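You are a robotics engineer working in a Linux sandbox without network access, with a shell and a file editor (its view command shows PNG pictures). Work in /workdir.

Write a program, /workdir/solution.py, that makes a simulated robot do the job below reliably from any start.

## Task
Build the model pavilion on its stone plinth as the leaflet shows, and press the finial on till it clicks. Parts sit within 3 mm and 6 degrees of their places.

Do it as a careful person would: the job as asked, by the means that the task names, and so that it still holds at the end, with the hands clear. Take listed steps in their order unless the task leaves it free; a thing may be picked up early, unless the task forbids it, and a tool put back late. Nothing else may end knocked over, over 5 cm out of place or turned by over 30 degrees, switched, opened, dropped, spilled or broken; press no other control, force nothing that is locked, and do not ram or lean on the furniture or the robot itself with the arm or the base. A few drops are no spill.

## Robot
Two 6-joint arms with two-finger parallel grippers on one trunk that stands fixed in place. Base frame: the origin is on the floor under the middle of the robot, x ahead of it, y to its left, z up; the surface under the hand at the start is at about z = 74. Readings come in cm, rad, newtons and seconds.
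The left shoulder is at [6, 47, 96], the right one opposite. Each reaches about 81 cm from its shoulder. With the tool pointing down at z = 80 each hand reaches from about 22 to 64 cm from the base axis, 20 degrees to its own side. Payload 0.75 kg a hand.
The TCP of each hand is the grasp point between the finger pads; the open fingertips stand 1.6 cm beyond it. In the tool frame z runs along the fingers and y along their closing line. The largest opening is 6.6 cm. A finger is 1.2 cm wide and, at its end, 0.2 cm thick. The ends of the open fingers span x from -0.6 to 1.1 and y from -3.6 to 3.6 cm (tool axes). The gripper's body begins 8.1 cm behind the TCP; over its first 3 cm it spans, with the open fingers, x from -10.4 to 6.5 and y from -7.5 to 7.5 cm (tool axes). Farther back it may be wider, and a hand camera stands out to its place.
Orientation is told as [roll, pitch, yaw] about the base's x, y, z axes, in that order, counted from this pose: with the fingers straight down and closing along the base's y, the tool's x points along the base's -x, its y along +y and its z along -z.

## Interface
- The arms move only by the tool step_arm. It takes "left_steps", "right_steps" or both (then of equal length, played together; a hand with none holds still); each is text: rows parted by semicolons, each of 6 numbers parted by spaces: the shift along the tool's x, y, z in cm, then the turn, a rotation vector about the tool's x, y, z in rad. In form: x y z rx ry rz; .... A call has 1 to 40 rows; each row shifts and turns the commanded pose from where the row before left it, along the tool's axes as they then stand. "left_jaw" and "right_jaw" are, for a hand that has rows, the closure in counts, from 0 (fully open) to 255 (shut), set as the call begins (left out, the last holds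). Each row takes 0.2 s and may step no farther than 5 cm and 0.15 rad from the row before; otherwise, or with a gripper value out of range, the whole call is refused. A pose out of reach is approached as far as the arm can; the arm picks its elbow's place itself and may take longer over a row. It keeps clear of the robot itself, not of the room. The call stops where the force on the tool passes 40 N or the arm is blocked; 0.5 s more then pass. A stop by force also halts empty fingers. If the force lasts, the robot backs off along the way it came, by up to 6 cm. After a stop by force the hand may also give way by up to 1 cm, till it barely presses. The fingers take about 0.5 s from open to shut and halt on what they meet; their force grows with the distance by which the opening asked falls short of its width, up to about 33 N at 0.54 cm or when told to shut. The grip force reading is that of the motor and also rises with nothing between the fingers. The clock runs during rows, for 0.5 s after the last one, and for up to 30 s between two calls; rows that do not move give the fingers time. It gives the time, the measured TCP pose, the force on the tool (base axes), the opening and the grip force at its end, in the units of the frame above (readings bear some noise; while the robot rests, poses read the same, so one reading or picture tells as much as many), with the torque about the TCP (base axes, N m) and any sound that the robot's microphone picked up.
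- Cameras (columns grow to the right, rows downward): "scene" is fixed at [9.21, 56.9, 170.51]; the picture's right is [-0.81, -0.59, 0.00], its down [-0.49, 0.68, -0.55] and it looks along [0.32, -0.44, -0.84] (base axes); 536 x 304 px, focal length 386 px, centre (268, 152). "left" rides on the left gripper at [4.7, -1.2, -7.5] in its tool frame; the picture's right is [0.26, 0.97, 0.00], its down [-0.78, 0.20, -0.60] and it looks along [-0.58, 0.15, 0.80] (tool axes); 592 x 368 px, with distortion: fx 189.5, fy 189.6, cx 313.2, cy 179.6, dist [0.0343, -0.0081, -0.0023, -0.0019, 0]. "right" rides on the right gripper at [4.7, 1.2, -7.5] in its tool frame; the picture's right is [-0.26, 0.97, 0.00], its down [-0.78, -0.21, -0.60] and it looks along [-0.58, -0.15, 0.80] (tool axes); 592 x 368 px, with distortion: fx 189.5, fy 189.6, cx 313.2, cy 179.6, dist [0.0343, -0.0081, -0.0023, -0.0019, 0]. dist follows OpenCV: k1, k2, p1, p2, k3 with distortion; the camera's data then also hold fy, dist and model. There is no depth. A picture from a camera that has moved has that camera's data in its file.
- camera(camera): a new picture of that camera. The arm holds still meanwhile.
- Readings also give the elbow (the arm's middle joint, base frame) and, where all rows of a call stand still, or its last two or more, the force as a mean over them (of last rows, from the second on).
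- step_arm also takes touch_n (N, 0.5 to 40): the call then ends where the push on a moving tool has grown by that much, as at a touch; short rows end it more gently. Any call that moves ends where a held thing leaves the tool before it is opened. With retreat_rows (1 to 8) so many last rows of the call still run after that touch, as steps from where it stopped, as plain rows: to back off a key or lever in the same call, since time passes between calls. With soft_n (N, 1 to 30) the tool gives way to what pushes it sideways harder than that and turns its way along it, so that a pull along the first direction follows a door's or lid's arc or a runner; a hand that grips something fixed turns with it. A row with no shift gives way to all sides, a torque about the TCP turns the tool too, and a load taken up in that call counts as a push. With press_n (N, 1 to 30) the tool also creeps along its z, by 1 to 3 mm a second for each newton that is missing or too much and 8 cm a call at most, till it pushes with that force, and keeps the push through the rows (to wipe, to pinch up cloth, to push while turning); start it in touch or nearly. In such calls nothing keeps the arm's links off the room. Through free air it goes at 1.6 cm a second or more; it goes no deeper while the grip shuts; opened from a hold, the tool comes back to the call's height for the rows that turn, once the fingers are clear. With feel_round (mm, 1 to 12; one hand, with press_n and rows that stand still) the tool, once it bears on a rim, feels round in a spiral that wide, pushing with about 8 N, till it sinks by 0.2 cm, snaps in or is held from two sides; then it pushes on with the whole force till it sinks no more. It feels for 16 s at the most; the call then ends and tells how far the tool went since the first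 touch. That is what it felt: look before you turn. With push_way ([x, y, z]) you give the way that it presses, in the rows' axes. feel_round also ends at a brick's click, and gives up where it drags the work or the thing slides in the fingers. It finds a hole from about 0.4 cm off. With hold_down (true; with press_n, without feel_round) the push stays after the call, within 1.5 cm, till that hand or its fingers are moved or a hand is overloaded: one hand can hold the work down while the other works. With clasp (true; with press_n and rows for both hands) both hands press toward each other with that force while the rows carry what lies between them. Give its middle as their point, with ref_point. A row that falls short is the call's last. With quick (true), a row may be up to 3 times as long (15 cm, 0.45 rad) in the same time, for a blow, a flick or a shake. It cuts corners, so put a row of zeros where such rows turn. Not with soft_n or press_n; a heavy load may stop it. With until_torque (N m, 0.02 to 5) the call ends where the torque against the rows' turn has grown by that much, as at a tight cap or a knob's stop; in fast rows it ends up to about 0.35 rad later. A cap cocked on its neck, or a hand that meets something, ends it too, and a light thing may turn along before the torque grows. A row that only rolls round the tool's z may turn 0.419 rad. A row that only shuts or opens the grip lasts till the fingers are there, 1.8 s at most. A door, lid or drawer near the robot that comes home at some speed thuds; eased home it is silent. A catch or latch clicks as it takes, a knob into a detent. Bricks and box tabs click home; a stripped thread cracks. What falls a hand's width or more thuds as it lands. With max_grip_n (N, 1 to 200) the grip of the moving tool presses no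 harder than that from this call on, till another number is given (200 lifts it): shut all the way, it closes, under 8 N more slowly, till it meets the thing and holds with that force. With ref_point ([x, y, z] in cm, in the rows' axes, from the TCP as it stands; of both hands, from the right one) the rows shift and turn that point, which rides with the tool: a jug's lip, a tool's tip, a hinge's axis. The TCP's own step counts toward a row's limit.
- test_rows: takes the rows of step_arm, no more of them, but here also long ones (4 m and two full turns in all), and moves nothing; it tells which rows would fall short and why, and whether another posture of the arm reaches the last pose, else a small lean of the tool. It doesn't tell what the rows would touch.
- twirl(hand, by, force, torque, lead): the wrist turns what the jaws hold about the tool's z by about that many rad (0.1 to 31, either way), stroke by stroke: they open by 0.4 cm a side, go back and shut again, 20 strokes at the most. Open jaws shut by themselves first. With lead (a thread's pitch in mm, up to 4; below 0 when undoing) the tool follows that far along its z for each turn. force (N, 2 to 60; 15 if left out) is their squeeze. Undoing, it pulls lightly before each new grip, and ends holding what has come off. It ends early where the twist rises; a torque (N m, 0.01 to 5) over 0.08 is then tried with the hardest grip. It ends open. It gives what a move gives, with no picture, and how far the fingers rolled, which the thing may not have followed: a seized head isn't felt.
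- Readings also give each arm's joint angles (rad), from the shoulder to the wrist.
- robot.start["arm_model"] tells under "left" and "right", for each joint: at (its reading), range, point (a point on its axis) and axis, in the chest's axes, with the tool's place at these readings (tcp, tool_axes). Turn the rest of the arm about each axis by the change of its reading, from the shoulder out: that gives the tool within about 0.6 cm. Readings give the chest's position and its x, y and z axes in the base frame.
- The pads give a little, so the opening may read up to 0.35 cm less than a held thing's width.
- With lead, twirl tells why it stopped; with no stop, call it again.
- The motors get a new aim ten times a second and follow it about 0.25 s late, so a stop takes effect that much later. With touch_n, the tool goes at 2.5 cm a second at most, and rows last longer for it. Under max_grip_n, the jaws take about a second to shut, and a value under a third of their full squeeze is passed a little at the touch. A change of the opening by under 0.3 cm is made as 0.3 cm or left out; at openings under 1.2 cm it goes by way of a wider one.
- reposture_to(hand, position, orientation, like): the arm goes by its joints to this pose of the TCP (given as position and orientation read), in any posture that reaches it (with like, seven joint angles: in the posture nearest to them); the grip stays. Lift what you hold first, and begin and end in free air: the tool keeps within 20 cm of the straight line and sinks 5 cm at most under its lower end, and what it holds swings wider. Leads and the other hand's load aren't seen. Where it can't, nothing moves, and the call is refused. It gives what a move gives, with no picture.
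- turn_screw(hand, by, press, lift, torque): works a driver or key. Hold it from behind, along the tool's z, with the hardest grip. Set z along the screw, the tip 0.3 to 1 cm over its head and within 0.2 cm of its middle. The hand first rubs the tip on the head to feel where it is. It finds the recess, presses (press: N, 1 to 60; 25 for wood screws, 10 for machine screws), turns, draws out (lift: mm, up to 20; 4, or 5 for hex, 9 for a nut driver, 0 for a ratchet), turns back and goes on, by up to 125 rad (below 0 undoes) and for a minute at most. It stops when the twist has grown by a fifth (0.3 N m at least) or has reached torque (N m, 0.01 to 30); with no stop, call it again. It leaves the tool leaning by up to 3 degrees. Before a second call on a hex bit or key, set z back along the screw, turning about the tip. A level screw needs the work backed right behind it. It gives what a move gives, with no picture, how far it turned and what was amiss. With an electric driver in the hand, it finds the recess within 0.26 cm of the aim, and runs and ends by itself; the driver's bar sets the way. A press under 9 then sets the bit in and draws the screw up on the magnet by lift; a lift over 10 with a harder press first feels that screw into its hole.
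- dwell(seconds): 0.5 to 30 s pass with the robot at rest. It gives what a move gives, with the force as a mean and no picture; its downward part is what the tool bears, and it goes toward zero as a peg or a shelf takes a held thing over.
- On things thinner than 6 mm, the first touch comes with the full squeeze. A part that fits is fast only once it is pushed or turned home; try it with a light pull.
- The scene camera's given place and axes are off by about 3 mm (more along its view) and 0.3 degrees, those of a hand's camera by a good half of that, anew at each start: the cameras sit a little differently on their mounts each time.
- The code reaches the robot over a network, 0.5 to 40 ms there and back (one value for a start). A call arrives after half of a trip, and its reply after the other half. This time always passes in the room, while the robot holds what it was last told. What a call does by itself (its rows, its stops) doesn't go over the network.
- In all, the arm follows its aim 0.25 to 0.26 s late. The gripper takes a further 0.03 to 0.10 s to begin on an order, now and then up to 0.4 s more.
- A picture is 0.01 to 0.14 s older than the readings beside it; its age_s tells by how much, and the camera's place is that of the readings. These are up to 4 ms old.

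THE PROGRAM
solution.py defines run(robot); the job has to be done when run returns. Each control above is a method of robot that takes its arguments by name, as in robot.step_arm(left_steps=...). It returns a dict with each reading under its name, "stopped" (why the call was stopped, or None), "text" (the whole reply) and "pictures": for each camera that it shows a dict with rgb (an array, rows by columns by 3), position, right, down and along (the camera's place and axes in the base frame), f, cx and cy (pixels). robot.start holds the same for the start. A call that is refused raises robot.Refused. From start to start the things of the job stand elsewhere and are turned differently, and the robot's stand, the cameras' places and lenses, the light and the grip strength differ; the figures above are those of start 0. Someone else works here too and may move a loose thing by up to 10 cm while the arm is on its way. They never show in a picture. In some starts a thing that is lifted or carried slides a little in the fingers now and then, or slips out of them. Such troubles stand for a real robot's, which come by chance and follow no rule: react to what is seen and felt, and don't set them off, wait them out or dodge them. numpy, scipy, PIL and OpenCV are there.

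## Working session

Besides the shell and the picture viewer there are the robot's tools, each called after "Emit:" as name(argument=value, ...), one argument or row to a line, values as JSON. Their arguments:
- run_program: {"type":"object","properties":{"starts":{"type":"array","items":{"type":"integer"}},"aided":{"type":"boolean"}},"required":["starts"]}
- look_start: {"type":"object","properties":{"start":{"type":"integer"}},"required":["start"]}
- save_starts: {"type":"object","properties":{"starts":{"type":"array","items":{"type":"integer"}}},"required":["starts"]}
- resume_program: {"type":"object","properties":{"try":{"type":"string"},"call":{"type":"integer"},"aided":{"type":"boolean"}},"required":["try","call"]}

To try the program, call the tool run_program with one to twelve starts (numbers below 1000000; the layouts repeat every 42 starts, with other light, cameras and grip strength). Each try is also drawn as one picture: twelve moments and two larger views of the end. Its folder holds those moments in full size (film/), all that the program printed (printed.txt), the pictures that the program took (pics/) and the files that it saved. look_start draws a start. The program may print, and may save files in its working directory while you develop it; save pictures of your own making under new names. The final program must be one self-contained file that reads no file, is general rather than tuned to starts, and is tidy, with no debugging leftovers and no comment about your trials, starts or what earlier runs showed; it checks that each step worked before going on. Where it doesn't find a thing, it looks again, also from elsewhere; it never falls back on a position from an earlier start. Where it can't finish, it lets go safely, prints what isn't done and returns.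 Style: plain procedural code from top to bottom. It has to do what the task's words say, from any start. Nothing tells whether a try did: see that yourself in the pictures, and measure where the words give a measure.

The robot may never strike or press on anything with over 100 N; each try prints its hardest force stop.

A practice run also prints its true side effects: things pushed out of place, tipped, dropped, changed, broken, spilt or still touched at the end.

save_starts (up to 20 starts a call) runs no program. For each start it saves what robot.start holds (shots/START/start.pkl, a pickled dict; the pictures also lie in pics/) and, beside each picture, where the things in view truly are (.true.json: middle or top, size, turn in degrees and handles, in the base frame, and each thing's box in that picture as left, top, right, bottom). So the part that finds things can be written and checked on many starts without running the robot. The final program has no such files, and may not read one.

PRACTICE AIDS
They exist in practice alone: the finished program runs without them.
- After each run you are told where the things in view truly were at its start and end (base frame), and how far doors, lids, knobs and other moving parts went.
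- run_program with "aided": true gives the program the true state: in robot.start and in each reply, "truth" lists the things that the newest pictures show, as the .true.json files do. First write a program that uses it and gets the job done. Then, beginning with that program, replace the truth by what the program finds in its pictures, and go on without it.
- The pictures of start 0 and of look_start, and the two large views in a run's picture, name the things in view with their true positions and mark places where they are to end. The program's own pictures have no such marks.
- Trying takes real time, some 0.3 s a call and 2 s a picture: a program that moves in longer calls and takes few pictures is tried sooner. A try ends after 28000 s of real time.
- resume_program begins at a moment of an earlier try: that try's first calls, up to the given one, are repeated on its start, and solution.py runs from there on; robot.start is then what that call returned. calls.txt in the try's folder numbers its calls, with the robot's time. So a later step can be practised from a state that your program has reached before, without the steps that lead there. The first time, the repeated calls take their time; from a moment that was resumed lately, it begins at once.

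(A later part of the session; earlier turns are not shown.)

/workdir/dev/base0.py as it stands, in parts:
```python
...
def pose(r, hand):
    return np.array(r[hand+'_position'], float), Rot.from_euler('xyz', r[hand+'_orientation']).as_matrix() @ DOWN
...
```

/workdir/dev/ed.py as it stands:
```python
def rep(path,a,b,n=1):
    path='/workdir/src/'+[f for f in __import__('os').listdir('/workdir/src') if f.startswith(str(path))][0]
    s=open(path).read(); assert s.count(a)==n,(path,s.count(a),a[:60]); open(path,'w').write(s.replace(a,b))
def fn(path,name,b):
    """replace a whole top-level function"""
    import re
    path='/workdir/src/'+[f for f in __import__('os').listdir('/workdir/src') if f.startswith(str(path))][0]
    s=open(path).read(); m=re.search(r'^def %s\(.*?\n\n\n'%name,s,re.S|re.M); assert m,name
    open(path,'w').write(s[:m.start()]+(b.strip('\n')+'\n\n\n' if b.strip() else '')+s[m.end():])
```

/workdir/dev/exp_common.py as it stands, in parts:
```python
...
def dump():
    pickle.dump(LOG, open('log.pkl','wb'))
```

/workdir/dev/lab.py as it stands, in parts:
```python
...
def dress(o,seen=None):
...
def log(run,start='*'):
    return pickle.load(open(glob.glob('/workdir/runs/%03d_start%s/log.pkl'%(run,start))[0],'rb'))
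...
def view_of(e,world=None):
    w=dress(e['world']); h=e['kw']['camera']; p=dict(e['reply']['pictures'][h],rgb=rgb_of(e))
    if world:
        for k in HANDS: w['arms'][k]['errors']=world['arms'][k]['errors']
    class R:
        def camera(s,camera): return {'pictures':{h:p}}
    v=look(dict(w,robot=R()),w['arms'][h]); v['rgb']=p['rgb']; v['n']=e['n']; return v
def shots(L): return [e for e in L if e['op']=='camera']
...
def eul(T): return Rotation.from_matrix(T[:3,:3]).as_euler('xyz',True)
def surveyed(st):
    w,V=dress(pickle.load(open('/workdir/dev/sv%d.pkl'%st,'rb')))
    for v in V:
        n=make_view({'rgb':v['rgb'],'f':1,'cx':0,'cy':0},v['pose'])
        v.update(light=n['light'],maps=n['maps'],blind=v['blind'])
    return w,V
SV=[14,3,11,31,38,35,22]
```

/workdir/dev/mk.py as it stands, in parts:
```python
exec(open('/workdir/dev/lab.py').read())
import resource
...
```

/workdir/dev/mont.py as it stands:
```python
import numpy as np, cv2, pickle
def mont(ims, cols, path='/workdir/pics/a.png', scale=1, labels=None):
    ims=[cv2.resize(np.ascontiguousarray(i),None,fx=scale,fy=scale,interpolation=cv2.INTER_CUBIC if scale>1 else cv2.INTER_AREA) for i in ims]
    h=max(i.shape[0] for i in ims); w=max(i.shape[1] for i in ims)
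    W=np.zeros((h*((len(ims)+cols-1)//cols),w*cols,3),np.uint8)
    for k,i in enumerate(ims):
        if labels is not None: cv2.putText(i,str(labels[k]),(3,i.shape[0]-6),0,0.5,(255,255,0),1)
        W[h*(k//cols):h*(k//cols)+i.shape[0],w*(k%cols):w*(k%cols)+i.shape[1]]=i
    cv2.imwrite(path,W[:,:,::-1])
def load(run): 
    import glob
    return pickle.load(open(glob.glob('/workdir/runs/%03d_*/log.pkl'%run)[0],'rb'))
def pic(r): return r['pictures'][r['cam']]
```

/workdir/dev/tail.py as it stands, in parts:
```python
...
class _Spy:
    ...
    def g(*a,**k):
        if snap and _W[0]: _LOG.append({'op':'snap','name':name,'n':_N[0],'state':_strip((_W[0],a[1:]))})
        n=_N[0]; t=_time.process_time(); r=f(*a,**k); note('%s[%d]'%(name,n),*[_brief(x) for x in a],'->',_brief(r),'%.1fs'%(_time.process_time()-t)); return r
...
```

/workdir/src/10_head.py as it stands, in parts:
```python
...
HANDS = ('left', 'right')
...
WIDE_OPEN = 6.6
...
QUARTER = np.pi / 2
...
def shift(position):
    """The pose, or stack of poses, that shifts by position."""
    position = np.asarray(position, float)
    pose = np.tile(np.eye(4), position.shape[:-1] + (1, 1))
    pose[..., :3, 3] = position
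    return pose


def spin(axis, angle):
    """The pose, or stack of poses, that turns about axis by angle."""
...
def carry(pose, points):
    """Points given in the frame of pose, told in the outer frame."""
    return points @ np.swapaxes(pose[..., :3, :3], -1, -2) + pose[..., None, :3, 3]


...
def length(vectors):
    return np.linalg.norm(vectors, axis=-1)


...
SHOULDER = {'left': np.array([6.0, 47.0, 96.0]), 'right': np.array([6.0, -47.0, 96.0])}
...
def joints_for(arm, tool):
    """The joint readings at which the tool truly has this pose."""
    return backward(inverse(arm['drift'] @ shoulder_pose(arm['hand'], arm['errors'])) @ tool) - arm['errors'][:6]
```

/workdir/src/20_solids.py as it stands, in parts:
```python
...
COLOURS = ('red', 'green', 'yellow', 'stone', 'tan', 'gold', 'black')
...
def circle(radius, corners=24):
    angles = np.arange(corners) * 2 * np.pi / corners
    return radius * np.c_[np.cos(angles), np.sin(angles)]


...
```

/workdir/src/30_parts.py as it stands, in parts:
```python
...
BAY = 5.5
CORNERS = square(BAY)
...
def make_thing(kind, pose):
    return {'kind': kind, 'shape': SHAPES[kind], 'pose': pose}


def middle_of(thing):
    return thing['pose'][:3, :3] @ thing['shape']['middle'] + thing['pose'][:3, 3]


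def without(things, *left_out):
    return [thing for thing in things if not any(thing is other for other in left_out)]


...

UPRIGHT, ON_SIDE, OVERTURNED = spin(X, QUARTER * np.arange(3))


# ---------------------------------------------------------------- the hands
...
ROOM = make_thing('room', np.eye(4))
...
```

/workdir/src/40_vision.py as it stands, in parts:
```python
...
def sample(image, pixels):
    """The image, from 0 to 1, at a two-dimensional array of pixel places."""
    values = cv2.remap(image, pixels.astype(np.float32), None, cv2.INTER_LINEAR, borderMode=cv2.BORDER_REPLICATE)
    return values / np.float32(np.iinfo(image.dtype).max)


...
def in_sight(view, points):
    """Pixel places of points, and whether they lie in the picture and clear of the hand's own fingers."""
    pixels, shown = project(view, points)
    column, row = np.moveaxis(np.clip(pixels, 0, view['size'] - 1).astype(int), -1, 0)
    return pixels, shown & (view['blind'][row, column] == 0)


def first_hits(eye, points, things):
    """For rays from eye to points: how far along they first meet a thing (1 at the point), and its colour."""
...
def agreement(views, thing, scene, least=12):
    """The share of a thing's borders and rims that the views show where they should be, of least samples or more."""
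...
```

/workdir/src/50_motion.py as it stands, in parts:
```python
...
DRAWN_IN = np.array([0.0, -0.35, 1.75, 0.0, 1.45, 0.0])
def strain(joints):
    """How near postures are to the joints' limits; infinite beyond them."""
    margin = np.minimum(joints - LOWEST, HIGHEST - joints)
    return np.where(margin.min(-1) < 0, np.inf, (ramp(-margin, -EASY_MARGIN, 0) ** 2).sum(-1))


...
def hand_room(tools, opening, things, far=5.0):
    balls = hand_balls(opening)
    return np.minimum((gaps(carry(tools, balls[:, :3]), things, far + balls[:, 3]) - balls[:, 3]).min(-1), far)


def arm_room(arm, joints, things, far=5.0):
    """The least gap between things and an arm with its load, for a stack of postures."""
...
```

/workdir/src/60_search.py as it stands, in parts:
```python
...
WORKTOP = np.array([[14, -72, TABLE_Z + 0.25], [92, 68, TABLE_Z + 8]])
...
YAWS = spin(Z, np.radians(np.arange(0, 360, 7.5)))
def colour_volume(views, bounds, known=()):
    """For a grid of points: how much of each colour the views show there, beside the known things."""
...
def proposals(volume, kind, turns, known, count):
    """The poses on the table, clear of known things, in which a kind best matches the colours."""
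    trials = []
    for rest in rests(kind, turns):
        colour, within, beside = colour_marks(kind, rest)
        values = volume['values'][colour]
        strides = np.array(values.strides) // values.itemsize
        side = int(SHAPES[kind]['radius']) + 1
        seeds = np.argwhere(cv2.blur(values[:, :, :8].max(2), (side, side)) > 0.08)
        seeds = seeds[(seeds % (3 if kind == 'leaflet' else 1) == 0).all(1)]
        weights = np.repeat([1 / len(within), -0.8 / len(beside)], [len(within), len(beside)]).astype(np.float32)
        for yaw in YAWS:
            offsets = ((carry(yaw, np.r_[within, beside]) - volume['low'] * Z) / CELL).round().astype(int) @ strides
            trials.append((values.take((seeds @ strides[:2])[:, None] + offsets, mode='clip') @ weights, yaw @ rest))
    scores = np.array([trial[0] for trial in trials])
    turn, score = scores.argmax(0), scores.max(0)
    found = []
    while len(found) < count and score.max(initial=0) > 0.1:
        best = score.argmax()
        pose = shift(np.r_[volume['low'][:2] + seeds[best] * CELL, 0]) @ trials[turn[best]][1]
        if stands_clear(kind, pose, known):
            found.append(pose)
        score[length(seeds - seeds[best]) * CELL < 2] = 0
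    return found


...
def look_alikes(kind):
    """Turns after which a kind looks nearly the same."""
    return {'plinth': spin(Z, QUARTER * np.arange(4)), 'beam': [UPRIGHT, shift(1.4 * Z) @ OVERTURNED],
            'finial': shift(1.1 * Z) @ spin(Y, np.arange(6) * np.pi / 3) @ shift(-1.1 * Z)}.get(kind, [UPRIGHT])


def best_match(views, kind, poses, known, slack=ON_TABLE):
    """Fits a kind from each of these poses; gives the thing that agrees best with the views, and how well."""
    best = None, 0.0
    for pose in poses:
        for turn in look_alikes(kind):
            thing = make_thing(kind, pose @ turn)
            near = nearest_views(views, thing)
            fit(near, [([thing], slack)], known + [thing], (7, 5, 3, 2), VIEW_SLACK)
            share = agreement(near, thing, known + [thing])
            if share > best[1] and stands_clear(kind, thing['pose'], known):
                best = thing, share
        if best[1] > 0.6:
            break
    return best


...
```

Emit:
run_program(
  starts=[32,33,34,36,37,39,7,13,17,18,19,26],
)

```text
start 32: the program ran to its end; ended at 110 s after 44 calls; force stops 0; side effects: none; picture: runs/017_start32/film.png
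truly, at the start (base frame, cm): 
truly, at the end (base frame, cm): 
True 19
calls 44 pictures 20 cpu 44 real 259

start 33: the program ran to its end; ended at 114 s after 43 calls; force stops 0; side effects: none; picture: runs/017_start33/film.png
truly, at the start (base frame, cm): 
truly, at the end (base frame, cm): 
True 19
calls 43 pictures 20 cpu 43 real 266

start 34: the program ran to its end; ended at 106 s after 43 calls; force stops 0; side effects: none; picture: runs/017_start34/film.png
truly, at the start (base frame, cm): 
truly, at the end (base frame, cm): 
True 19
calls 43 pictures 20 cpu 44 real 256

start 36: the program ran to its end; ended at 112 s after 44 calls; force stops 0; side effects: none; picture: runs/017_start36/film.png
truly, at the start (base frame, cm): 
truly, at the end (base frame, cm): 
True 19
calls 44 pictures 20 cpu 41 real 260

start 37: the program ran to its end; ended at 115 s after 44 calls; force stops 0; side effects: none; picture: runs/017_start37/film.png
truly, at the start (base frame, cm): 
truly, at the end (base frame, cm): 
True 19
calls 44 pictures 20 cpu 41 real 259

start 39: the program ran to its end; ended at 119 s after 44 calls; force stops 0; side effects: none; picture: runs/017_start39/film.png
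truly, at the start (base frame, cm): 
truly, at the end (base frame, cm): 
True 19
calls 44 pictures 20 cpu 43 real 272

start 7: the program ran to its end; ended at 114 s after 43 calls; force stops 0; side effects: none; picture: runs/017_start7/film.png
truly, at the start (base frame, cm): stone plinth middle [45.4, -9.6, 75.2], turned -83.0 degrees; pavilion column middle [35.3, 27.8, 80.2], turned -90.0 degrees; pavilion column middle [35.3, 22.2, 80.2], turned -90.0 degrees; pavilion column middle [29.7, 27.8, 80.2], turned -90.0 degrees; pavilion column middle [29.7, 22.2, 80.2], turned -90.0 degrees; pavilion railing middle [32.4, 17.0, 77.1], turned 0.0 degrees; pavilion railing middle [32.4, 12.5, 77.1], turned 0.0 degrees; pavilion railing middle [32.4, 8.0, 77.1], turned 0.0 degrees; model table middle [27.9, -2.0, 75.9], turned -73.0 degrees; pavilion beam middle [39.5, 37.6, 74.7], turned 169.0 degrees; pavilion beam middle [59.0, -3.8, 74.7], turned -95.0 degrees; pavilion beam middle [51.4, 24.0, 74.7], turned -92.0 degrees; pavilion beam middle [60.8, 18.6, 74.7], turned -67.0 degrees; large pavilion roof middle [50.3, -32.7, 76.6], turned -12.0 degrees; pavilion lantern middle [33.9, -44.2, 75.9], turned -43.0 degrees; small pavilion roof middle [31.5, -33.3, 76.7], turned -16.0 degrees
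truly, at the end (base frame, cm): stone plinth middle [45.4, -9.6, 75.2], turned -83.0 degrees; pavilion column middle [35.3, 27.8, 80.2], turned -90.0 degrees; pavilion column middle [35.3, 22.2, 80.2], turned -90.0 degrees; pavilion column middle [29.7, 27.8, 80.2], turned -90.0 degrees; pavilion column middle [29.7, 22.2, 80.2], turned -90.0 degrees; pavilion railing middle [32.4, 17.0, 77.1], turned 0.0 degrees; pavilion railing middle [32.4, 12.5, 77.1], turned 0.0 degrees; pavilion railing middle [32.4, 8.0, 77.1], turned 0.0 degrees; model table middle [27.9, -2.0, 75.9], turned -73.0 degrees; pavilion beam middle [39.5, 37.6, 74.7], turned 169.0 degrees; pavilion beam middle [59.0, -3.8, 74.7], turned -95.0 degrees; pavilion beam middle [51.4, 24.0, 74.7], turned -92.0 degrees; pavilion beam middle [60.8, 18.6, 74.7], turned -67.0 degrees; large pavilion roof middle [50.3, -32.7, 76.6], turned -12.0 degrees; pavilion lantern middle [33.9, -44.2, 75.9], turned -43.0 degrees; small pavilion roof middle [31.5, -33.3, 76.7], turned -16.0 degrees
True 19
calls 43 pictures 20 cpu 43 real 258

start 13: the program ran to its end; ended at 114 s after 43 calls; force stops 0; side effects: none; picture: runs/017_start13/film.png
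truly, at the start (base frame, cm): stone plinth middle [53.7, 1.4, 75.2], turned -80.0 degrees; pavilion column middle [49.0, 34.4, 80.2], turned -118.0 degrees; pavilion column middle [46.4, 29.4, 80.2], turned -118.0 degrees; pavilion column middle [44.0, 37.0, 80.2], turned -118.0 degrees; pavilion column middle [41.5, 32.0, 80.2], turned -118.0 degrees; pavilion railing middle [41.5, 26.1, 77.1], turned -28.0 degrees; pavilion railing middle [39.5, 22.1, 77.1], turned -28.0 degrees; pavilion railing middle [37.4, 18.1, 77.1], turned -28.0 degrees; model table middle [38.1, -10.1, 75.9], turned -76.0 degrees; pavilion beam middle [27.6, 10.4, 74.7], turned -91.0 degrees; pavilion beam middle [42.5, 47.5, 74.7], turned 35.0 degrees; pavilion beam middle [58.1, 30.9, 74.7], turned -85.0 degrees; pavilion beam middle [65.2, 31.0, 74.7], turned -116.0 degrees; large pavilion roof middle [55.7, -24.1, 76.6], turned 106.0 degrees; pavilion lantern middle [39.1, 8.0, 75.9], turned 98.0 degrees; small pavilion roof middle [36.7, -29.2, 76.7], turned 16.0 degrees
truly, at the end (base frame, cm): stone plinth middle [53.7, 1.4, 75.2], turned -80.0 degrees; pavilion column middle [49.0, 34.4, 80.2], turned -118.0 degrees; pavilion column middle [46.4, 29.4, 80.2], turned -118.0 degrees; pavilion column middle [44.0, 37.0, 80.2], turned -118.0 degrees; pavilion column middle [41.5, 32.0, 80.2], turned -118.0 degrees; pavilion railing middle [41.5, 26.1, 77.1], turned -28.0 degrees; pavilion railing middle [39.5, 22.1, 77.1], turned -28.0 degrees; model table middle [38.1, -10.1, 75.9], turned -76.0 degrees; pavilion beam middle [27.6, 10.4, 74.7], turned -91.0 degrees; pavilion beam middle [42.5, 47.5, 74.7], turned 35.0 degrees; pavilion beam middle [58.1, 30.9, 74.7], turned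 -85.0 degrees; pavilion beam middle [65.2, 31.0, 74.7], turned -116.0 degrees; large pavilion roof middle [55.7, -24.1, 76.6], turned 106.0 degrees; pavilion lantern middle [39.1, 8.0, 75.9], turned 98.0 degrees; small pavilion roof middle [36.7, -29.2, 76.7], turned 16.0 degrees; roof finial middle [51.0, -40.9, 75.1], turned -47.0 degrees
True 19
calls 43 pictures 20 cpu 46 real 276

start 17: the program ran to its end; ended at 107 s after 44 calls; force stops 0; side effects: none; picture: runs/017_start17/film.png
truly, at the start (base frame, cm): stone plinth middle [48.8, -4.9, 75.2], turned -163.0 degrees; pavilion column middle [41.1, 34.6, 80.2], turned -96.0 degrees; pavilion column middle [40.6, 29.0, 80.2], turned -96.0 degrees; pavilion column middle [35.6, 35.2, 80.2], turned -96.0 degrees; pavilion column middle [35.0, 29.6, 80.2], turned -96.0 degrees; pavilion railing middle [37.2, 24.2, 77.1], turned -6.0 degrees; pavilion railing middle [36.8, 19.7, 77.1], turned -6.0 degrees; pavilion railing middle [36.3, 15.2, 77.1], turned -6.0 degrees; model table middle [62.3, 11.5, 75.9], turned 47.0 degrees; pavilion beam middle [48.6, 26.8, 74.7], turned -83.0 degrees; pavilion beam middle [52.9, 26.5, 74.7], turned 91.0 degrees; pavilion beam middle [66.8, 23.7, 74.7], turned -79.0 degrees; pavilion beam middle [58.2, 26.9, 74.7], turned -82.0 degrees; large pavilion roof middle [56.0, -28.0, 76.6], turned -8.0 degrees; pavilion lantern middle [41.6, -26.5, 75.9], turned 153.0 degrees; small pavilion roof middle [50.0, -48.6, 76.7], turned -94.0 degrees
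truly, at the end (base frame, cm): stone plinth middle [48.8, -4.9, 75.2], turned -163.0 degrees; pavilion column middle [41.1, 34.6, 80.2], turned -96.0 degrees; pavilion column middle [40.6, 29.0, 80.2], turned -96.0 degrees; pavilion column middle [35.6, 35.2, 80.2], turned -96.0 degrees; pavilion column middle [35.0, 29.6, 80.2], turned -96.0 degrees; pavilion railing middle [37.2, 24.2, 77.1], turned -6.0 degrees; pavilion railing middle [36.3, 15.2, 77.1], turned -6.0 degrees; model table middle [62.3, 11.5, 75.9], turned 47.0 degrees; pavilion beam middle [48.6, 26.8, 74.7], turned -83.0 degrees; pavilion beam middle [52.9, 26.5, 74.7], turned 91.0 degrees; pavilion beam middle [66.8, 23.7, 74.7], turned -79.0 degrees; pavilion beam middle [58.2, 26.9, 74.7], turned -82.0 degrees; large pavilion roof middle [56.0, -28.0, 76.6], turned -8.0 degrees; pavilion lantern middle [41.6, -26.5, 75.9], turned 153.0 degrees; small pavilion roof middle [50.0, -48.6, 76.7], turned -94.0 degrees; roof finial middle [33.4, -11.7, 75.1], turned 158.0 degrees
True 19
calls 44 pictures 20 cpu 43 real 241

start 18: the program ran to its end; ended at 119 s after 44 calls; force stops 0; side effects: none; picture: runs/017_start18/film.png
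truly, at the start (base frame, cm): stone plinth middle [55.9, 7.9, 75.2], turned 93.0 degrees; pavilion column middle [40.3, 43.9, 80.2], turned -90.0 degrees; pavilion column middle [40.3, 38.3, 80.2], turned -90.0 degrees; pavilion column middle [34.7, 43.8, 80.2], turned -90.0 degrees; pavilion column middle [34.7, 38.2, 80.2], turned -90.0 degrees; pavilion railing middle [37.6, 33.1, 77.1], turned 0.0 degrees; pavilion railing middle [37.6, 28.6, 77.1], turned 0.0 degrees; pavilion railing middle [37.7, 24.1, 77.1], turned 0.0 degrees; model table middle [49.7, 31.3, 75.9], turned 179.0 degrees; pavilion beam middle [51.0, 46.9, 74.7], turned 93.0 degrees; pavilion beam middle [67.0, 39.4, 74.7], turned 92.0 degrees; pavilion beam middle [56.9, 33.7, 74.7], turned -81.0 degrees; pavilion beam middle [63.0, 34.7, 74.7], turned -94.0 degrees; large pavilion roof middle [54.9, -15.2, 76.6], turned 170.0 degrees; pavilion lantern middle [38.2, 1.3, 75.9], turned 97.0 degrees; small pavilion roof middle [40.2, -36.5, 76.7], turned 122.0 degrees
truly, at the end (base frame, cm): stone plinth middle [55.9, 7.9, 75.2], turned 93.0 degrees; pavilion column middle [40.3, 43.9, 80.2], turned -90.0 degrees; pavilion column middle [40.3, 38.3, 80.2], turned -90.0 degrees; pavilion column middle [34.7, 43.8, 80.2], turned -90.0 degrees; pavilion column middle [34.7, 38.2, 80.2], turned -90.0 degrees; pavilion railing middle [37.6, 33.1, 77.1], turned 0.0 degrees; pavilion railing middle [37.6, 28.6, 77.1], turned 0.0 degrees; pavilion railing middle [37.7, 24.1, 77.1], turned 0.0 degrees; model table middle [49.7, 31.3, 75.9], turned 179.0 degrees; pavilion beam middle [51.0, 46.9, 74.7], turned 93.0 degrees; pavilion beam middle [67.0, 39.4, 74.7], turned 92.0 degrees; pavilion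 beam middle [56.9, 33.7, 74.7], turned -81.0 degrees; pavilion beam middle [63.0, 34.7, 74.7], turned -94.0 degrees; large pavilion roof middle [54.9, -15.2, 76.6], turned 170.0 degrees; pavilion lantern middle [38.2, 1.3, 75.9], turned 97.0 degrees; small pavilion roof middle [40.2, -36.5, 76.7], turned 122.0 degrees
True 19
calls 44 pictures 20 cpu 43 real 266

start 19: the program ran to its end; ended at 119 s after 44 calls; force stops 0; side effects: none; picture: runs/017_start19/film.png
truly, at the start (base frame, cm): stone plinth middle [58.0, -13.2, 75.2], turned -5.0 degrees; pavilion column middle [40.8, 17.3, 80.2], turned -92.0 degrees; pavilion column middle [40.6, 11.7, 80.2], turned -92.0 degrees; pavilion column middle [35.2, 17.6, 80.2], turned -92.0 degrees; pavilion column middle [35.0, 12.0, 80.2], turned -92.0 degrees; pavilion railing middle [37.6, 6.7, 77.1], turned -2.0 degrees; pavilion railing middle [37.4, 2.2, 77.1], turned -2.0 degrees; pavilion railing middle [37.2, -2.3, 77.1], turned -2.0 degrees; model table middle [67.5, 19.7, 75.9], turned -20.0 degrees; pavilion beam middle [39.7, 26.8, 74.7], turned -19.0 degrees; pavilion beam middle [50.8, 13.9, 74.7], turned -103.0 degrees; pavilion beam middle [56.6, 6.6, 74.7], turned -98.0 degrees; pavilion beam middle [62.6, 15.9, 74.7], turned -89.0 degrees; large pavilion roof middle [56.6, -44.2, 76.6], turned -100.0 degrees; pavilion lantern middle [31.8, -16.6, 75.9], turned -133.0 degrees; small pavilion roof middle [36.5, -41.7, 76.7], turned 36.0 degrees
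truly, at the end (base frame, cm): stone plinth middle [58.0, -13.2, 75.2], turned -5.0 degrees; pavilion column middle [35.2, 17.6, 80.2], turned -92.0 degrees; pavilion column middle [35.0, 12.0, 80.2], turned -92.0 degrees; pavilion railing middle [37.6, 6.7, 77.1], turned -2.0 degrees; pavilion railing middle [37.4, 2.2, 77.1], turned -2.0 degrees; pavilion railing middle [37.2, -2.3, 77.1], turned -2.0 degrees; model table middle [67.5, 19.7, 75.9], turned -20.0 degrees; pavilion beam middle [39.7, 26.8, 74.7], turned -19.0 degrees; pavilion beam middle [50.8, 13.9, 74.7], turned -103.0 degrees; pavilion beam middle [56.6, 6.6, 74.7], turned -98.0 degrees; pavilion beam middle [62.6, 15.9, 74.7], turned -89.0 degrees; large pavilion roof middle [56.6, -44.2, 76.6], turned -100.0 degrees; pavilion lantern middle [31.8, -16.6, 75.9], turned -133.0 degrees; small pavilion roof middle [36.5, -41.7, 76.7], turned 36.0 degrees; roof finial middle [40.5, -20.5, 75.1], turned -4.0 degrees; parts holder middle [37.6, 7.7, 74.9], turned -92.0 degrees
True 19
calls 44 pictures 20 cpu 45 real 263

start 26: the program ran to its end; ended at 118 s after 44 calls; force stops 0; side effects: none; picture: runs/017_start26/film.png
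truly, at the start (base frame, cm): stone plinth middle [55.8, -3.3, 75.2], turned -6.0 degrees; pavilion column middle [43.4, 30.3, 80.2], turned -104.0 degrees; pavilion column middle [42.1, 24.9, 80.2], turned -104.0 degrees; pavilion column middle [38.0, 31.6, 80.2], turned -104.0 degrees; pavilion column middle [36.7, 26.2, 80.2], turned -104.0 degrees; pavilion railing middle [38.2, 20.5, 77.1], turned -14.0 degrees; pavilion railing middle [37.1, 16.1, 77.1], turned -14.0 degrees; pavilion railing middle [36.0, 11.8, 77.1], turned -14.0 degrees; model table middle [41.2, -1.9, 75.9], turned -14.0 degrees; pavilion beam middle [50.8, 31.5, 74.7], turned -93.0 degrees; pavilion beam middle [72.2, 21.3, 74.7], turned -83.0 degrees; pavilion beam middle [57.4, 23.6, 74.7], turned -84.0 degrees; pavilion beam middle [67.8, 20.3, 74.7], turned -89.0 degrees; large pavilion roof middle [61.6, -37.6, 76.6], turned 7.0 degrees; pavilion lantern middle [36.4, -22.1, 75.9], turned 52.0 degrees; small pavilion roof middle [40.7, -39.4, 76.7], turned 75.0 degrees
truly, at the end (base frame, cm): stone plinth middle [55.8, -3.3, 75.2], turned -6.0 degrees; pavilion column middle [42.1, 24.9, 80.2], turned -104.0 degrees; pavilion column middle [36.7, 26.2, 80.2], turned -104.0 degrees; pavilion railing middle [37.1, 16.1, 77.1], turned -14.0 degrees; model table middle [41.2, -1.9, 75.9], turned -14.0 degrees; pavilion beam middle [50.8, 31.5, 74.7], turned -93.0 degrees; pavilion beam middle [72.2, 21.3, 74.7], turned -83.0 degrees; pavilion beam middle [57.4, 23.6, 74.7], turned -84.0 degrees; pavilion beam middle [67.8, 20.3, 74.7], turned -89.0 degrees; large pavilion roof middle [61.6, -37.6, 76.6], turned 7.0 degrees; pavilion lantern middle [36.4, -22.1, 75.9], turned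 52.0 degrees; small pavilion roof middle [40.7, -39.4, 76.7], turned 75.0 degrees; roof finial middle [65.2, -21.4, 75.1], turned -87.0 degrees; parts holder middle [38.4, 21.5, 74.9], turned -104.0 degrees; leaflet middle [84.1, -12.7, 87.3], turned -94.0 degrees
True 19
calls 44 pictures 20 cpu 44 real 269
```

```bash
cd /workdir; cat >> dev/lab.py <<'E'
def layout(st): 
    w=dress(pickle.load(open('/workdir/dev/layouts.pkl','rb'))[st])
    for a in w['arms'].values(): a['joints']=DRAWN_IN.copy()
    return w
E
cat > dev/t.py <<'E'
exec(open('/workdir/dev/lab.py').read())
D={}
for st in SV: D[st]=pickle.load(open('dev/sv%d.pkl'%st,'rb'))[0]
for f in sorted(glob.glob('runs/01[567]_*/log.pkl')):
    st=int(f.split('start')[1].split('/')[0]); D[st]=pickle.load(open(f,'rb'))[-1]['state'][0]
pickle.dump(D,open('dev/layouts.pkl','wb')); print(len(D))
for st in (13,26):
    print(st,'; '.join('%s %s %.0f'%(t['kind'],middle_of(t).round(1),eul(t['pose'])[2]) for t in layout(st)['things']))
ims=[]
for st in sorted(D):
    w=layout(st); im=np.full((150,250,3),255,np.uint8); k=1.9
    P=lambda p:np.c_[125-k*p[:,1],180-k*p[:,0]].astype(np.int32)
    for h in HANDS: cv2.circle(im,tuple(P(SHOULDER[h][None])[0].tolist()),int(k*70),(200,200,200))
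    for t in w['things']:
        col={'red':(200,0,0),'green':(0,130,60),'yellow':(230,180,0),'stone':(150,150,150),'tan':(220,190,150),'gold':(0,0,255)}[t['shape']['solids'][-1 if 'roof' in t['kind'] else 0]['colour']]
        if t['kind']=='beam' and t['pose'][2,2]<0: col=(0,220,220)
        for b in t['shape']['solids']: cv2.fillConvexPoly(im,cv2.convexHull(P(carry(t['pose'],b['points']))),col)
    cv2.putText(im,str(st),(2,14),0,.5,(0,0,0)); im[-1]=0; im[:,-1]=0; ims.append(im)
mont(ims,6)
E
python3 dev/t.py; rm -rf runs/01[567]_*/film
```

```text
40
13 plinth [53.7  2.  75.2] -79; leaflet [81.9  2.  86.8] -90; rack [41.7 27.6 74.9] -27; column [41.  32.4 80.2] -27; column [43.5 37.4 80.2] -26; column [46.  29.9 80.2] -27; column [48.5 34.9 80.2] -27; railing [41.1 26.5 77.1] -27; railing [39.1 22.5 77.1] -27; railing [37.1 18.4 77.1] -27; large roof [ 55.9 -23.4  76.6] -74; small roof [ 37.1 -28.8  76.7] -73; lantern [38.9  8.3 75.9] 9; table [38.2 -9.8 75.9] -106; beam [57.6 31.5 74.7] -84; beam [64.7 31.7 74.7] -115; beam [27.4 10.6 74.7] 90; beam [41.7 47.9 74.7] -144; finial [ 51.6 -40.3  75.1] 43
26 plinth [55.  -3.  75.2] -6; leaflet [ 82.  -12.4  86.8] -94; rack [37.6 22.  74.9] -14; column [35.9 26.5 80.2] -14; column [37.2 32.  80.2] -13; column [41.3 25.2 80.2] -13; column [42.7 30.6 80.2] -13; railing [37.4 20.8 77.1] -13; railing [36.3 16.4 77.1] -14; railing [35.3 12.1 77.1] -14; large roof [ 60.8 -37.2  76.6] 7; small roof [ 40.  -39.1  76.7] -15; lantern [ 35.7 -21.8  75.9] 142; table [40.5 -1.6 75.9] -156; beam [56.7 23.9 74.7] -83; beam [71.4 21.6 74.7] -83; beam [67.  20.6 74.7] 91; beam [50.  31.9 74.7] -93; finial [ 64.5 -21.1  75.1] 4
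```

View /workdir/pics/a.png

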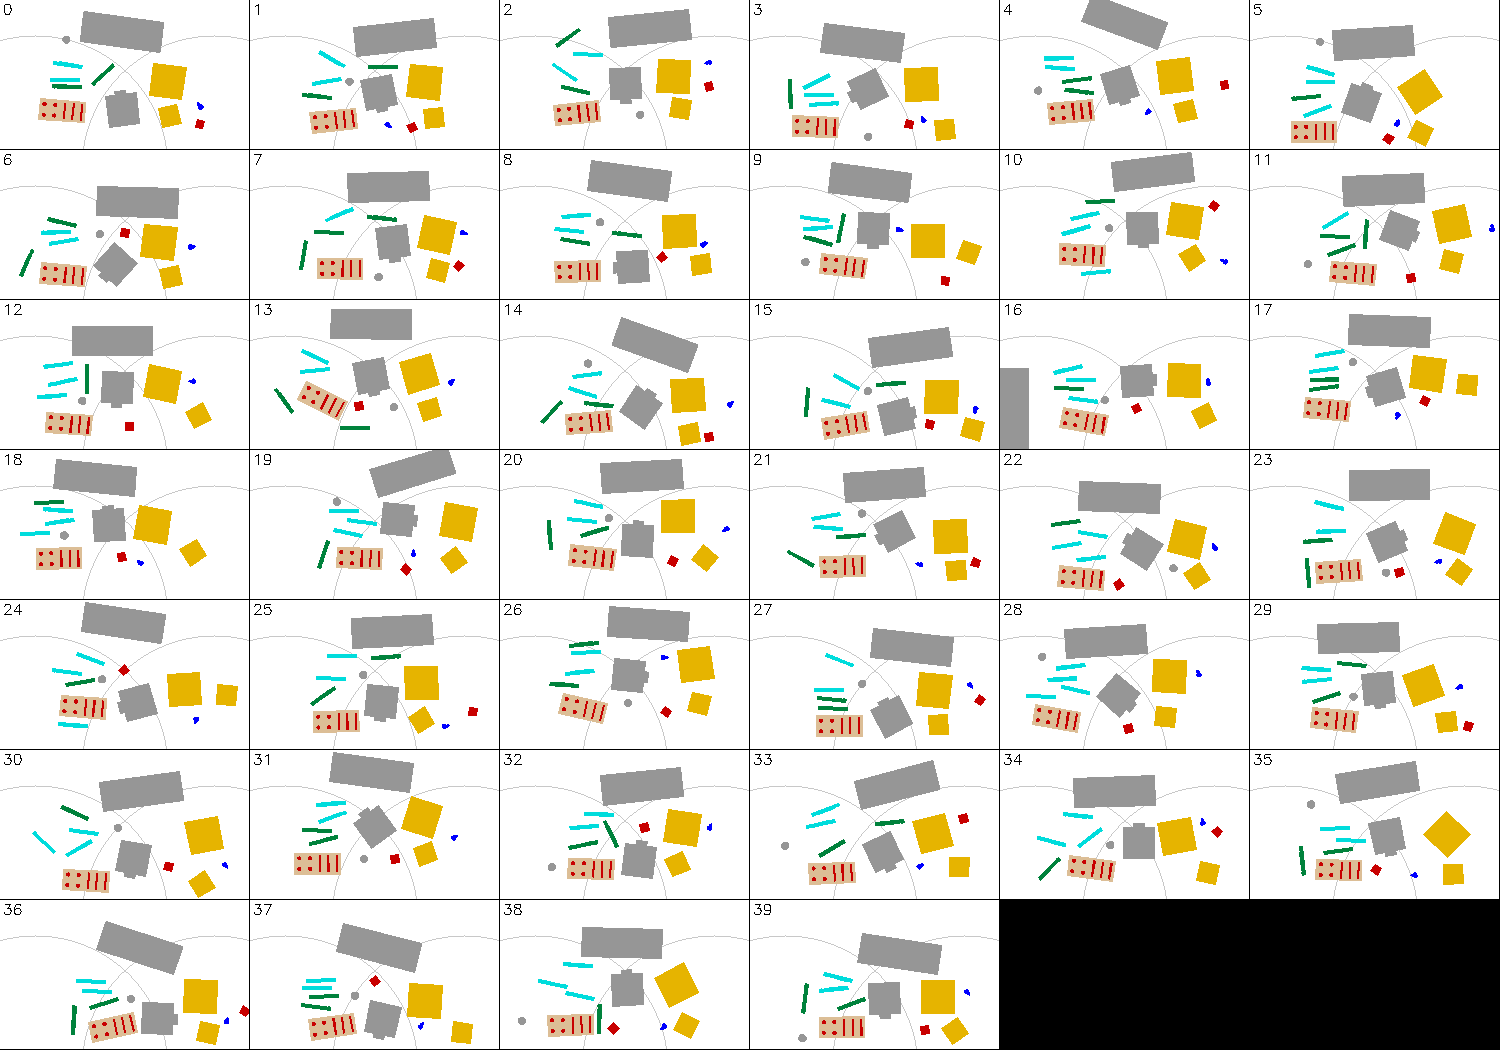

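```bash
cd /workdir/dev; cat > t.py <<'E'
from ed import *
rep(60,"        for yaw in YAWS:\n","        for yaw in YAWS[YAWS[:, 0, 1] > 0.7] if kind == 'leaflet' else YAWS:\n")
rep(60,"""'plinth': spin(Z, QUARTER * np.arange(4)), 'beam': [UPRIGHT, shift(1.4 * Z) @ OVERTURNED],""","""'plinth': spin(Z, QUARTER * np.arange(4)),""")
rep(60,"def best_match(",'''def notch_green(views, pose, known):
    """How much green the views show where they should look through the notches of a beam in this pose."""
    points = carry(pose, np.array([[end + x, y, 1.3] for end in (-BAY, BAY) for x in (-0.4, 0, 0.4) for y in (-0.7, 0.7)]))
    total, weights = 0.5e-6, 1e-6
    for view in views:
        eye = view['pose'][:3, 3]
        pixels, shown = in_sight(view, points)
        shown &= first_hits(eye, points, known + view['blockers'])[0] > 1
        shown &= np.isinf(first_hits(eye, points - 0.2 * pose[:3, 2], [make_thing('beam', pose)])[0])
        weight = shown * (((points - eye) @ pose[:3, 1]) / length(points - eye) ** 2) ** 2
        total += sample(view['maps'][COLOURS.index('green')], pixels[None])[0] @ weight
        weights += weight.sum()
    return total / weights


def best_match(''')
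rep(60,"""            share = agreement(near, thing, known + [thing])
""","""            if kind == 'beam':
                thing['pose'] = min(thing['pose'] @ BEAM_ROLLS[::2], key=lambda each: notch_green(views, each, known))
            share = agreement(near, thing, known + [thing])
""")
rep(30,"UPRIGHT, ON_SIDE, OVERTURNED = spin(X, QUARTER * np.arange(3))\n","""UPRIGHT, ON_SIDE, OVERTURNED = spin(X, QUARTER * np.arange(3))
BEAM_ROLLS = shift(0.7 * Z) @ spin(X, QUARTER * np.arange(4)) @ shift(-0.7 * Z)
""")
exec(open('/workdir/dev/lab.py').read())
D=pickle.load(open('layouts.pkl','rb'))
for st in sorted(D):
    f=sorted(glob.glob('../runs/01[34567]_start%d/log.pkl'%st))[-1]; w=layout(st)
    V=[view_of(e,w) for e in shots(pickle.load(open(f,'rb')))[:20]]; o=''
    for t,t0 in zip(w['things'],D[st]['things']):
        if t['kind']=='beam':
            P=sorted(t['pose']@BEAM_ROLLS[::2],key=lambda p:-p[2,2]); g=[notch_green(V,p,without(w['things'],t)) for p in P]
            t0['pose']=P[np.argmin(g)]; o+=' %+d'%(100*(g[1]-g[0]))
        if t['kind']=='leaflet' and st==16:
            t0['pose']=best_match(V,'leaflet',proposals(colour_volume(V,WORKTOP),'leaflet',[UPRIGHT],w['things'][:1],4),w['things'][:1])[0]['pose']; print(t0['pose'][:3,3])
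    print(st,o,end=' | ')
pickle.dump(D,open('layouts.pkl','wb'))
E
python3 t.py
```

```text
0  -57 +12 +18 -63 | 1  +38 -73 +38 -70 | 2  +4 -49 -49 +30 | 3  -93 -50 +47 +12 | 4  +41 -61 +18 -72 | 5  -83 -72 +22 +69 | 6  -79 -89 +22 +10 | 7  -71 +30 -61 +17 | 8  -46 +14 +5 -36 | 9  +24 -65 -82 +28 | 10  -48 +19 -74 +42 | 11  -50 -41 +22 +28 | 12  +18 -57 -54 +8 | 13  -83 -60 +13 +34 | 14  +41 -76 +40 -79 | 15  -71 -70 +38 +27 | [65.028  4.344 74.   ]
16  -65 -52 +1 -3 | 17  +45 -70 +57 -74 | 18  -66 +24 -67 +23 | 19  -65 -80 +27 +4 | 20  +68 -63 -68 +29 | 21  -63 +71 -66 +3 | 22  -64 +41 +33 -83 | 23  -65 -79 +26 +7 | 24  -57 -59 +26 +24 | 25  -76 -91 +67 +44 | 26  -75 +71 -89 +19 | 27  -57 +18 -67 +30 | 28  +34 -54 -58 +14 | 29  +30 -74 -60 +62 | 30  -54 -60 +21 +11 | 31  -76 +11 -74 +40 | 32  +36 -66 -68 +12 | 33  +12 +23 -48 -46 | 34  -60 -73 +5 +53 | 35  -57 -87 +34 +5 | 36  -63 -73 +25 +5 | 37  -90 -61 +24 +4 | 38  -57 +21 -48 +11 | 39  -74 -78 +43 +21 | 
```

```bash
cd /workdir/dev; cat > t.py <<'E'
from ed import *
rep(60,"""            if kind == 'beam':
                thing['pose'] = min(thing['pose'] @ BEAM_ROLLS[::2], key=lambda each: notch_green(views, each, known))
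""","""            if kind == 'beam':
                thing['pose'] = min(thing['pose'] @ BEAM_ROLLS[::2],
                                    key=lambda each: notch_green(views, each, known) - 0.09 * each[2, 2])
""")
E
python3 t.py; cat > ../src/70_grasps.py <<'E'
# ---------------------------------------------------------------- choosing grasps

PAD = np.array([0.33, 0, 0.9])
PINCHES = {  # the width between the fingers, how many turns about z leave the part as it was, and where to pinch
    'table': (3.8, 24, shift([3.45 * Z])),
    'railing': (0.6, 2, shift([[x, 0, 3.6] for x in (-2.8, 0, 2.8)])),
    'column': (1.6, 24, shift(np.outer([2, 5.5, 7.5, 9.3], Z))),
    'beam': (1.6, 2, np.array([roll @ shift([x, 0, 1]) for roll in BEAM_ROLLS for x in (-7, -3.5, 0, 3.5, 7)])),
    'large roof': (5.1, 4, shift([4.95 * Z])),
    'lantern': (4.2, 4, shift([3 * Z])),
    'small roof': (2.35, 4, spin(Z, np.radians(np.arange(0, 90, 15))) @ shift(4.15 * Z)),
    'finial': (2.3, 24, shift([0.85 * Z])),
}


def symmetries(kind):
    count = PINCHES[kind][1]
    return spin(Z, np.arange(count) * 2 * np.pi / count)


def opening_for(kind):
    return min(PINCHES[kind][0] + 1.6, WIDE_OPEN)


def grasps_of(kind):
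    """Tool poses, in a part's frame, in which only the finger pads meet the part."""
    tilts = spin(Y, np.pi - np.radians(np.arange(-105, 106, 7.5)))
    grasps = (PINCHES[kind][2][:, None] @ tilts @ shift(-PAD)).reshape(-1, 4, 4)
    return grasps[hand_room(grasps, PINCHES[kind][0] + 0.3, [make_thing(kind, UPRIGHT)]) > 0.1]


GRASPS = {kind: grasps_of(kind) for kind in PINCHES}


def hold_costs(arm, kind, tools, things):
    """How awkward it is for an arm to come to these tool poses and to leave them; infinite where it cannot."""
    costs = strain(joints_for(arm, tools))
    able = np.isfinite(costs)
    tools = tools[able]
    joints = joints_for(arm, np.stack([tools, tools @ shift(-3 * Z), tools @ shift(-6 * Z), shift(2.5 * Z) @ tools]))
    room = arm_room(dict(arm, width=opening_for(kind), held=None), joints, things, 1).min(0)
    costs[able] += np.where((room > 0) & np.isfinite(strain(joints)).all(0), 0.5 * (1 - room), np.inf)
    return costs


def wobble(kind, grasps):
    """How readily a part turns in these grasps when it is pushed from below."""
    pads = carry(grasps, PAD[None])[..., 0, :]
    return (length(pads[..., :2]) / 5) ** 2 + 0.03 * pads[..., 2]


E
cat > ../src/80_steps.py <<'E'
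def steps():
    crosswise = spin(Z, QUARTER)
    return ([('table', shift([0, 0, 1.4]))]
            + [('railing', turn @ shift([0, BAY, 1.6])) for turn in spin(Z, QUARTER * np.array([0, 1, 3]))]
            + [('column', shift([x, y, 1.2])) for x, y in CORNERS]
            + [('beam', shift([0, y, 11.4])) for y in (-BAY, BAY)]
            + [('beam', shift([x, 0, 12.8]) @ crosswise @ OVERTURNED) for x in (-BAY, BAY)]
            + [('large roof', shift(12 * Z)), ('lantern', shift(16.4 * Z)), ('small roof', shift(19.4 * Z)),
               ('finial', shift(23.9 * Z))])


E
cat > t.py <<'E'
exec(open('/workdir/dev/lab.py').read())
print({k:len(v) for k,v in GRASPS.items()})
f=lambda c:'#' if not np.isfinite(c) else str(min(9,int(c*5)))
for st in range(40):
    w=layout(st); th=w['things']; P=w['plinth']['pose']; o=[]; done=[]
    for kind,place in steps():
        part=[t for t in without(th,*done) if t['kind']==kind and t['pose'][2,2]*place[2,2]>-.5][0]; done.append(part)
        env=[ROOM]+without(th,part); S=symmetries(kind)[:,None]@GRASPS[kind]
        pick=np.array([hold_costs(w['arms'][h],kind,part['pose']@S,env).min(0) for h in HANDS])
        put=np.array([hold_costs(w['arms'][h],kind,P@place@S,env).min(0) for h in HANDS]); put[:,wobble(kind,GRASPS[kind])>1.5]=np.inf
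        o.append(f(pick.min())+f(put.min())+f(np.where(np.isfinite(pick),put,np.inf).min())); part['pose']=P@place
    print('%2d %2.0f %2.0f'%(st,*[length((P[:3,3]-SHOULDER[h])[:2]) for h in HANDS]),' '.join(o))
E
time python3 t.py
```

```text
{'table': 29, 'railing': 83, 'column': 108, 'beam': 416, 'large roof': 21, 'lantern': 29, 'small roof': 139, 'finial': 29}
 0 55 57 300 000 001 000 000 000 000 000 100 100 100 300 000 000 000 100
 1 63 60 000 000 000 000 000 000 000 000 80# 100 #0# 10# 000 000 000 200
 2 65 65 000 044 000 00# 003 000 000 000 100 61# #0# 10# 000 000 000 200
 3 60 66 000 00# 000 000 000 000 000 000 100 10# 100 100 000 000 000 100
 4 62 67 000 000 000 00# 000 000 000 000 100 100 500 10# 000 000 000 100
 5 53 64 200 000 000 000 000 000 000 000 100 100 100 200 000 000 000 100
 6 51 59 000 000 000 000 000 000 000 000 100 100 100 100 000 000 000 100
 7 69 55 000 003 003 000 000 000 000 002 #0# 105 103 10# 000 000 000 100
 8 58 51 000 006 000 000 000 000 000 000 200 103 100 200 000 000 000 100
 9 66 67 000 0## 000 000 000 000 000 000 100 14# 100 10# 000 001 000 100
10 74 61 000 03# 00# 00# 00# 003 000 008 #0# 111 10# 10# 000 000 000 100
11 76 58 00# 002 000 000 000 000 000 000 10# 100 10# 10# 000 000 000 100
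12 61 66 000 000 000 000 000 000 000 000 100 100 100 100 000 000 000 100
13 66 69 000 02# 000 00# 014 000 000 000 100 100 100 #0# 000 000 000 100
14 64 50 000 000 000 000 000 000 000 000 10# 100 100 100 000 000 000 100
15 64 45 000 002 000 000 000 000 000 000 100 102 100 200 000 000 000 100Traceback (most recent call last):
  File "/workdir/dev/t.py", line 7, in <module>
    part=[t for t in without(th,*done) if t['kind']==kind and t['pose'][2,2]*place[2,2]>-.5][0]; done.append(part)
         ~~~~~~~~~~~~~~~~~~~~~~~~~~~~~~~~~~~~~~~~~~~~~~~~~~~~~~~~~~~~~~~~~~~~~~~~~~~~~~~~~~~^^^
IndexError: list index out of range

real	2m54.390s
user	5m23.981s
sys	0m12.783s
```

```bash
cd /workdir/dev; sed -i '1i import os; os.environ["OPENBLAS_NUM_THREADS"]=os.environ["OMP_NUM_THREADS"]="1"' lab.py; python3 - <<'E'
exec(open('/workdir/dev/lab.py').read())
D=pickle.load(open('layouts.pkl','rb')); t=[t for t in D[16]['things'] if t['kind']=='beam'][3]; t['pose']=t['pose']@BEAM_ROLLS[2]; pickle.dump(D,open('layouts.pkl','wb'))
E
sed -i 's/for st in range(40):/for st in range(int(sys.argv[1]),int(sys.argv[2])):/' t.py; python3 t.py 28 40 > a.txt & time python3 t.py 16 28; wait; tail -n +2 a.txt
```

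```text
{'table': 29, 'railing': 83, 'column': 108, 'beam': 416, 'large roof': 21, 'lantern': 29, 'small roof': 139, 'finial': 29}
16 70 61 000 001 001 03# 000 000 002 00# 10# 100 100 13# 000 000 000 100
17 68 60 101 00# 011 000 001 007 000 000 102 10# 122 502 000 000 000 100
18 62 74 000 000 022 000 000 000 011 000 #0# 100 111 500 00# 000 001 101
19 79 63 10# 000 000 067 011 000 000 000 10# 10# 70# 67# 000 000 000 100
20 67 58 001 000 00# 000 000 000 008 000 104 100 #0# 200 000 000 000 100
21 74 59 207 00# 05# 000 000 00# 000 000 10# 10# 177 103 000 000 000 100
22 67 53 000 000 00# 001 000 006 000 000 100 100 10# 101 000 000 000 100
23 67 57 000 008 000 011 000 000 000 005 10# 10# 100 #0# 000 000 000 100
24 64 53 000 00# 000 000 000 001 000 000 100 10# #0# 100 000 #0# 000 100
25 62 56 000 000 000 000 000 000 000 000 100 #0# 100 #0# 000 000 000 200
26 69 67 000 000 002 06# 011 000 000 00# #0# 100 100 ### 000 000 000 #0#
27 62 47 000 000 00# 000 000 000 000 000 100 100 10# #0# 000 000 000 100
28 58 64 000 002 000 00# 000 000 000 000 100 100 100 10# 000 000 000 100
29 64 62 000 000 000 00# 000 000 000 000 #0# 100 100 10# 000 000 000 100
30 60 53 000 000 000 000 000 000 000 000 900 100 100 101 000 000 000 100
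31 67 67 011 000 01# 01# 000 003 044 000 100 100 #0# 10# 000 000 000 100
32 62 50 000 000 00# 000 000 000 000 000 100 400 60# 100 000 200 000 100
33 62 55 000 000 000 00# 000 000 000 000 100 400 100 10# 000 000 000 100
34 67 56 000 000 00# 000 000 000 000 000 101 100 10# 300 000 000 000 100
35 69 60 001 022 003 000 000 000 000 002 100 100 103 10# 000 000 000 100
36 69 40 000 000 000 000 000 000 000 000 100 103 100 104 000 000 000 100
37 57 50 000 000 000 000 000 000 000 000 100 100 100 100 000 #0# 000 100
38 64 62 000 000 00# 000 000 000 002 000 100 100 30# 100 000 002 000 100
39 64 56 000 000 000 000 000 000 000 000 100 100 100 10# 000 000 000 100
real	2m8.642s
user	1m58.451s
sys	0m7.297s
```

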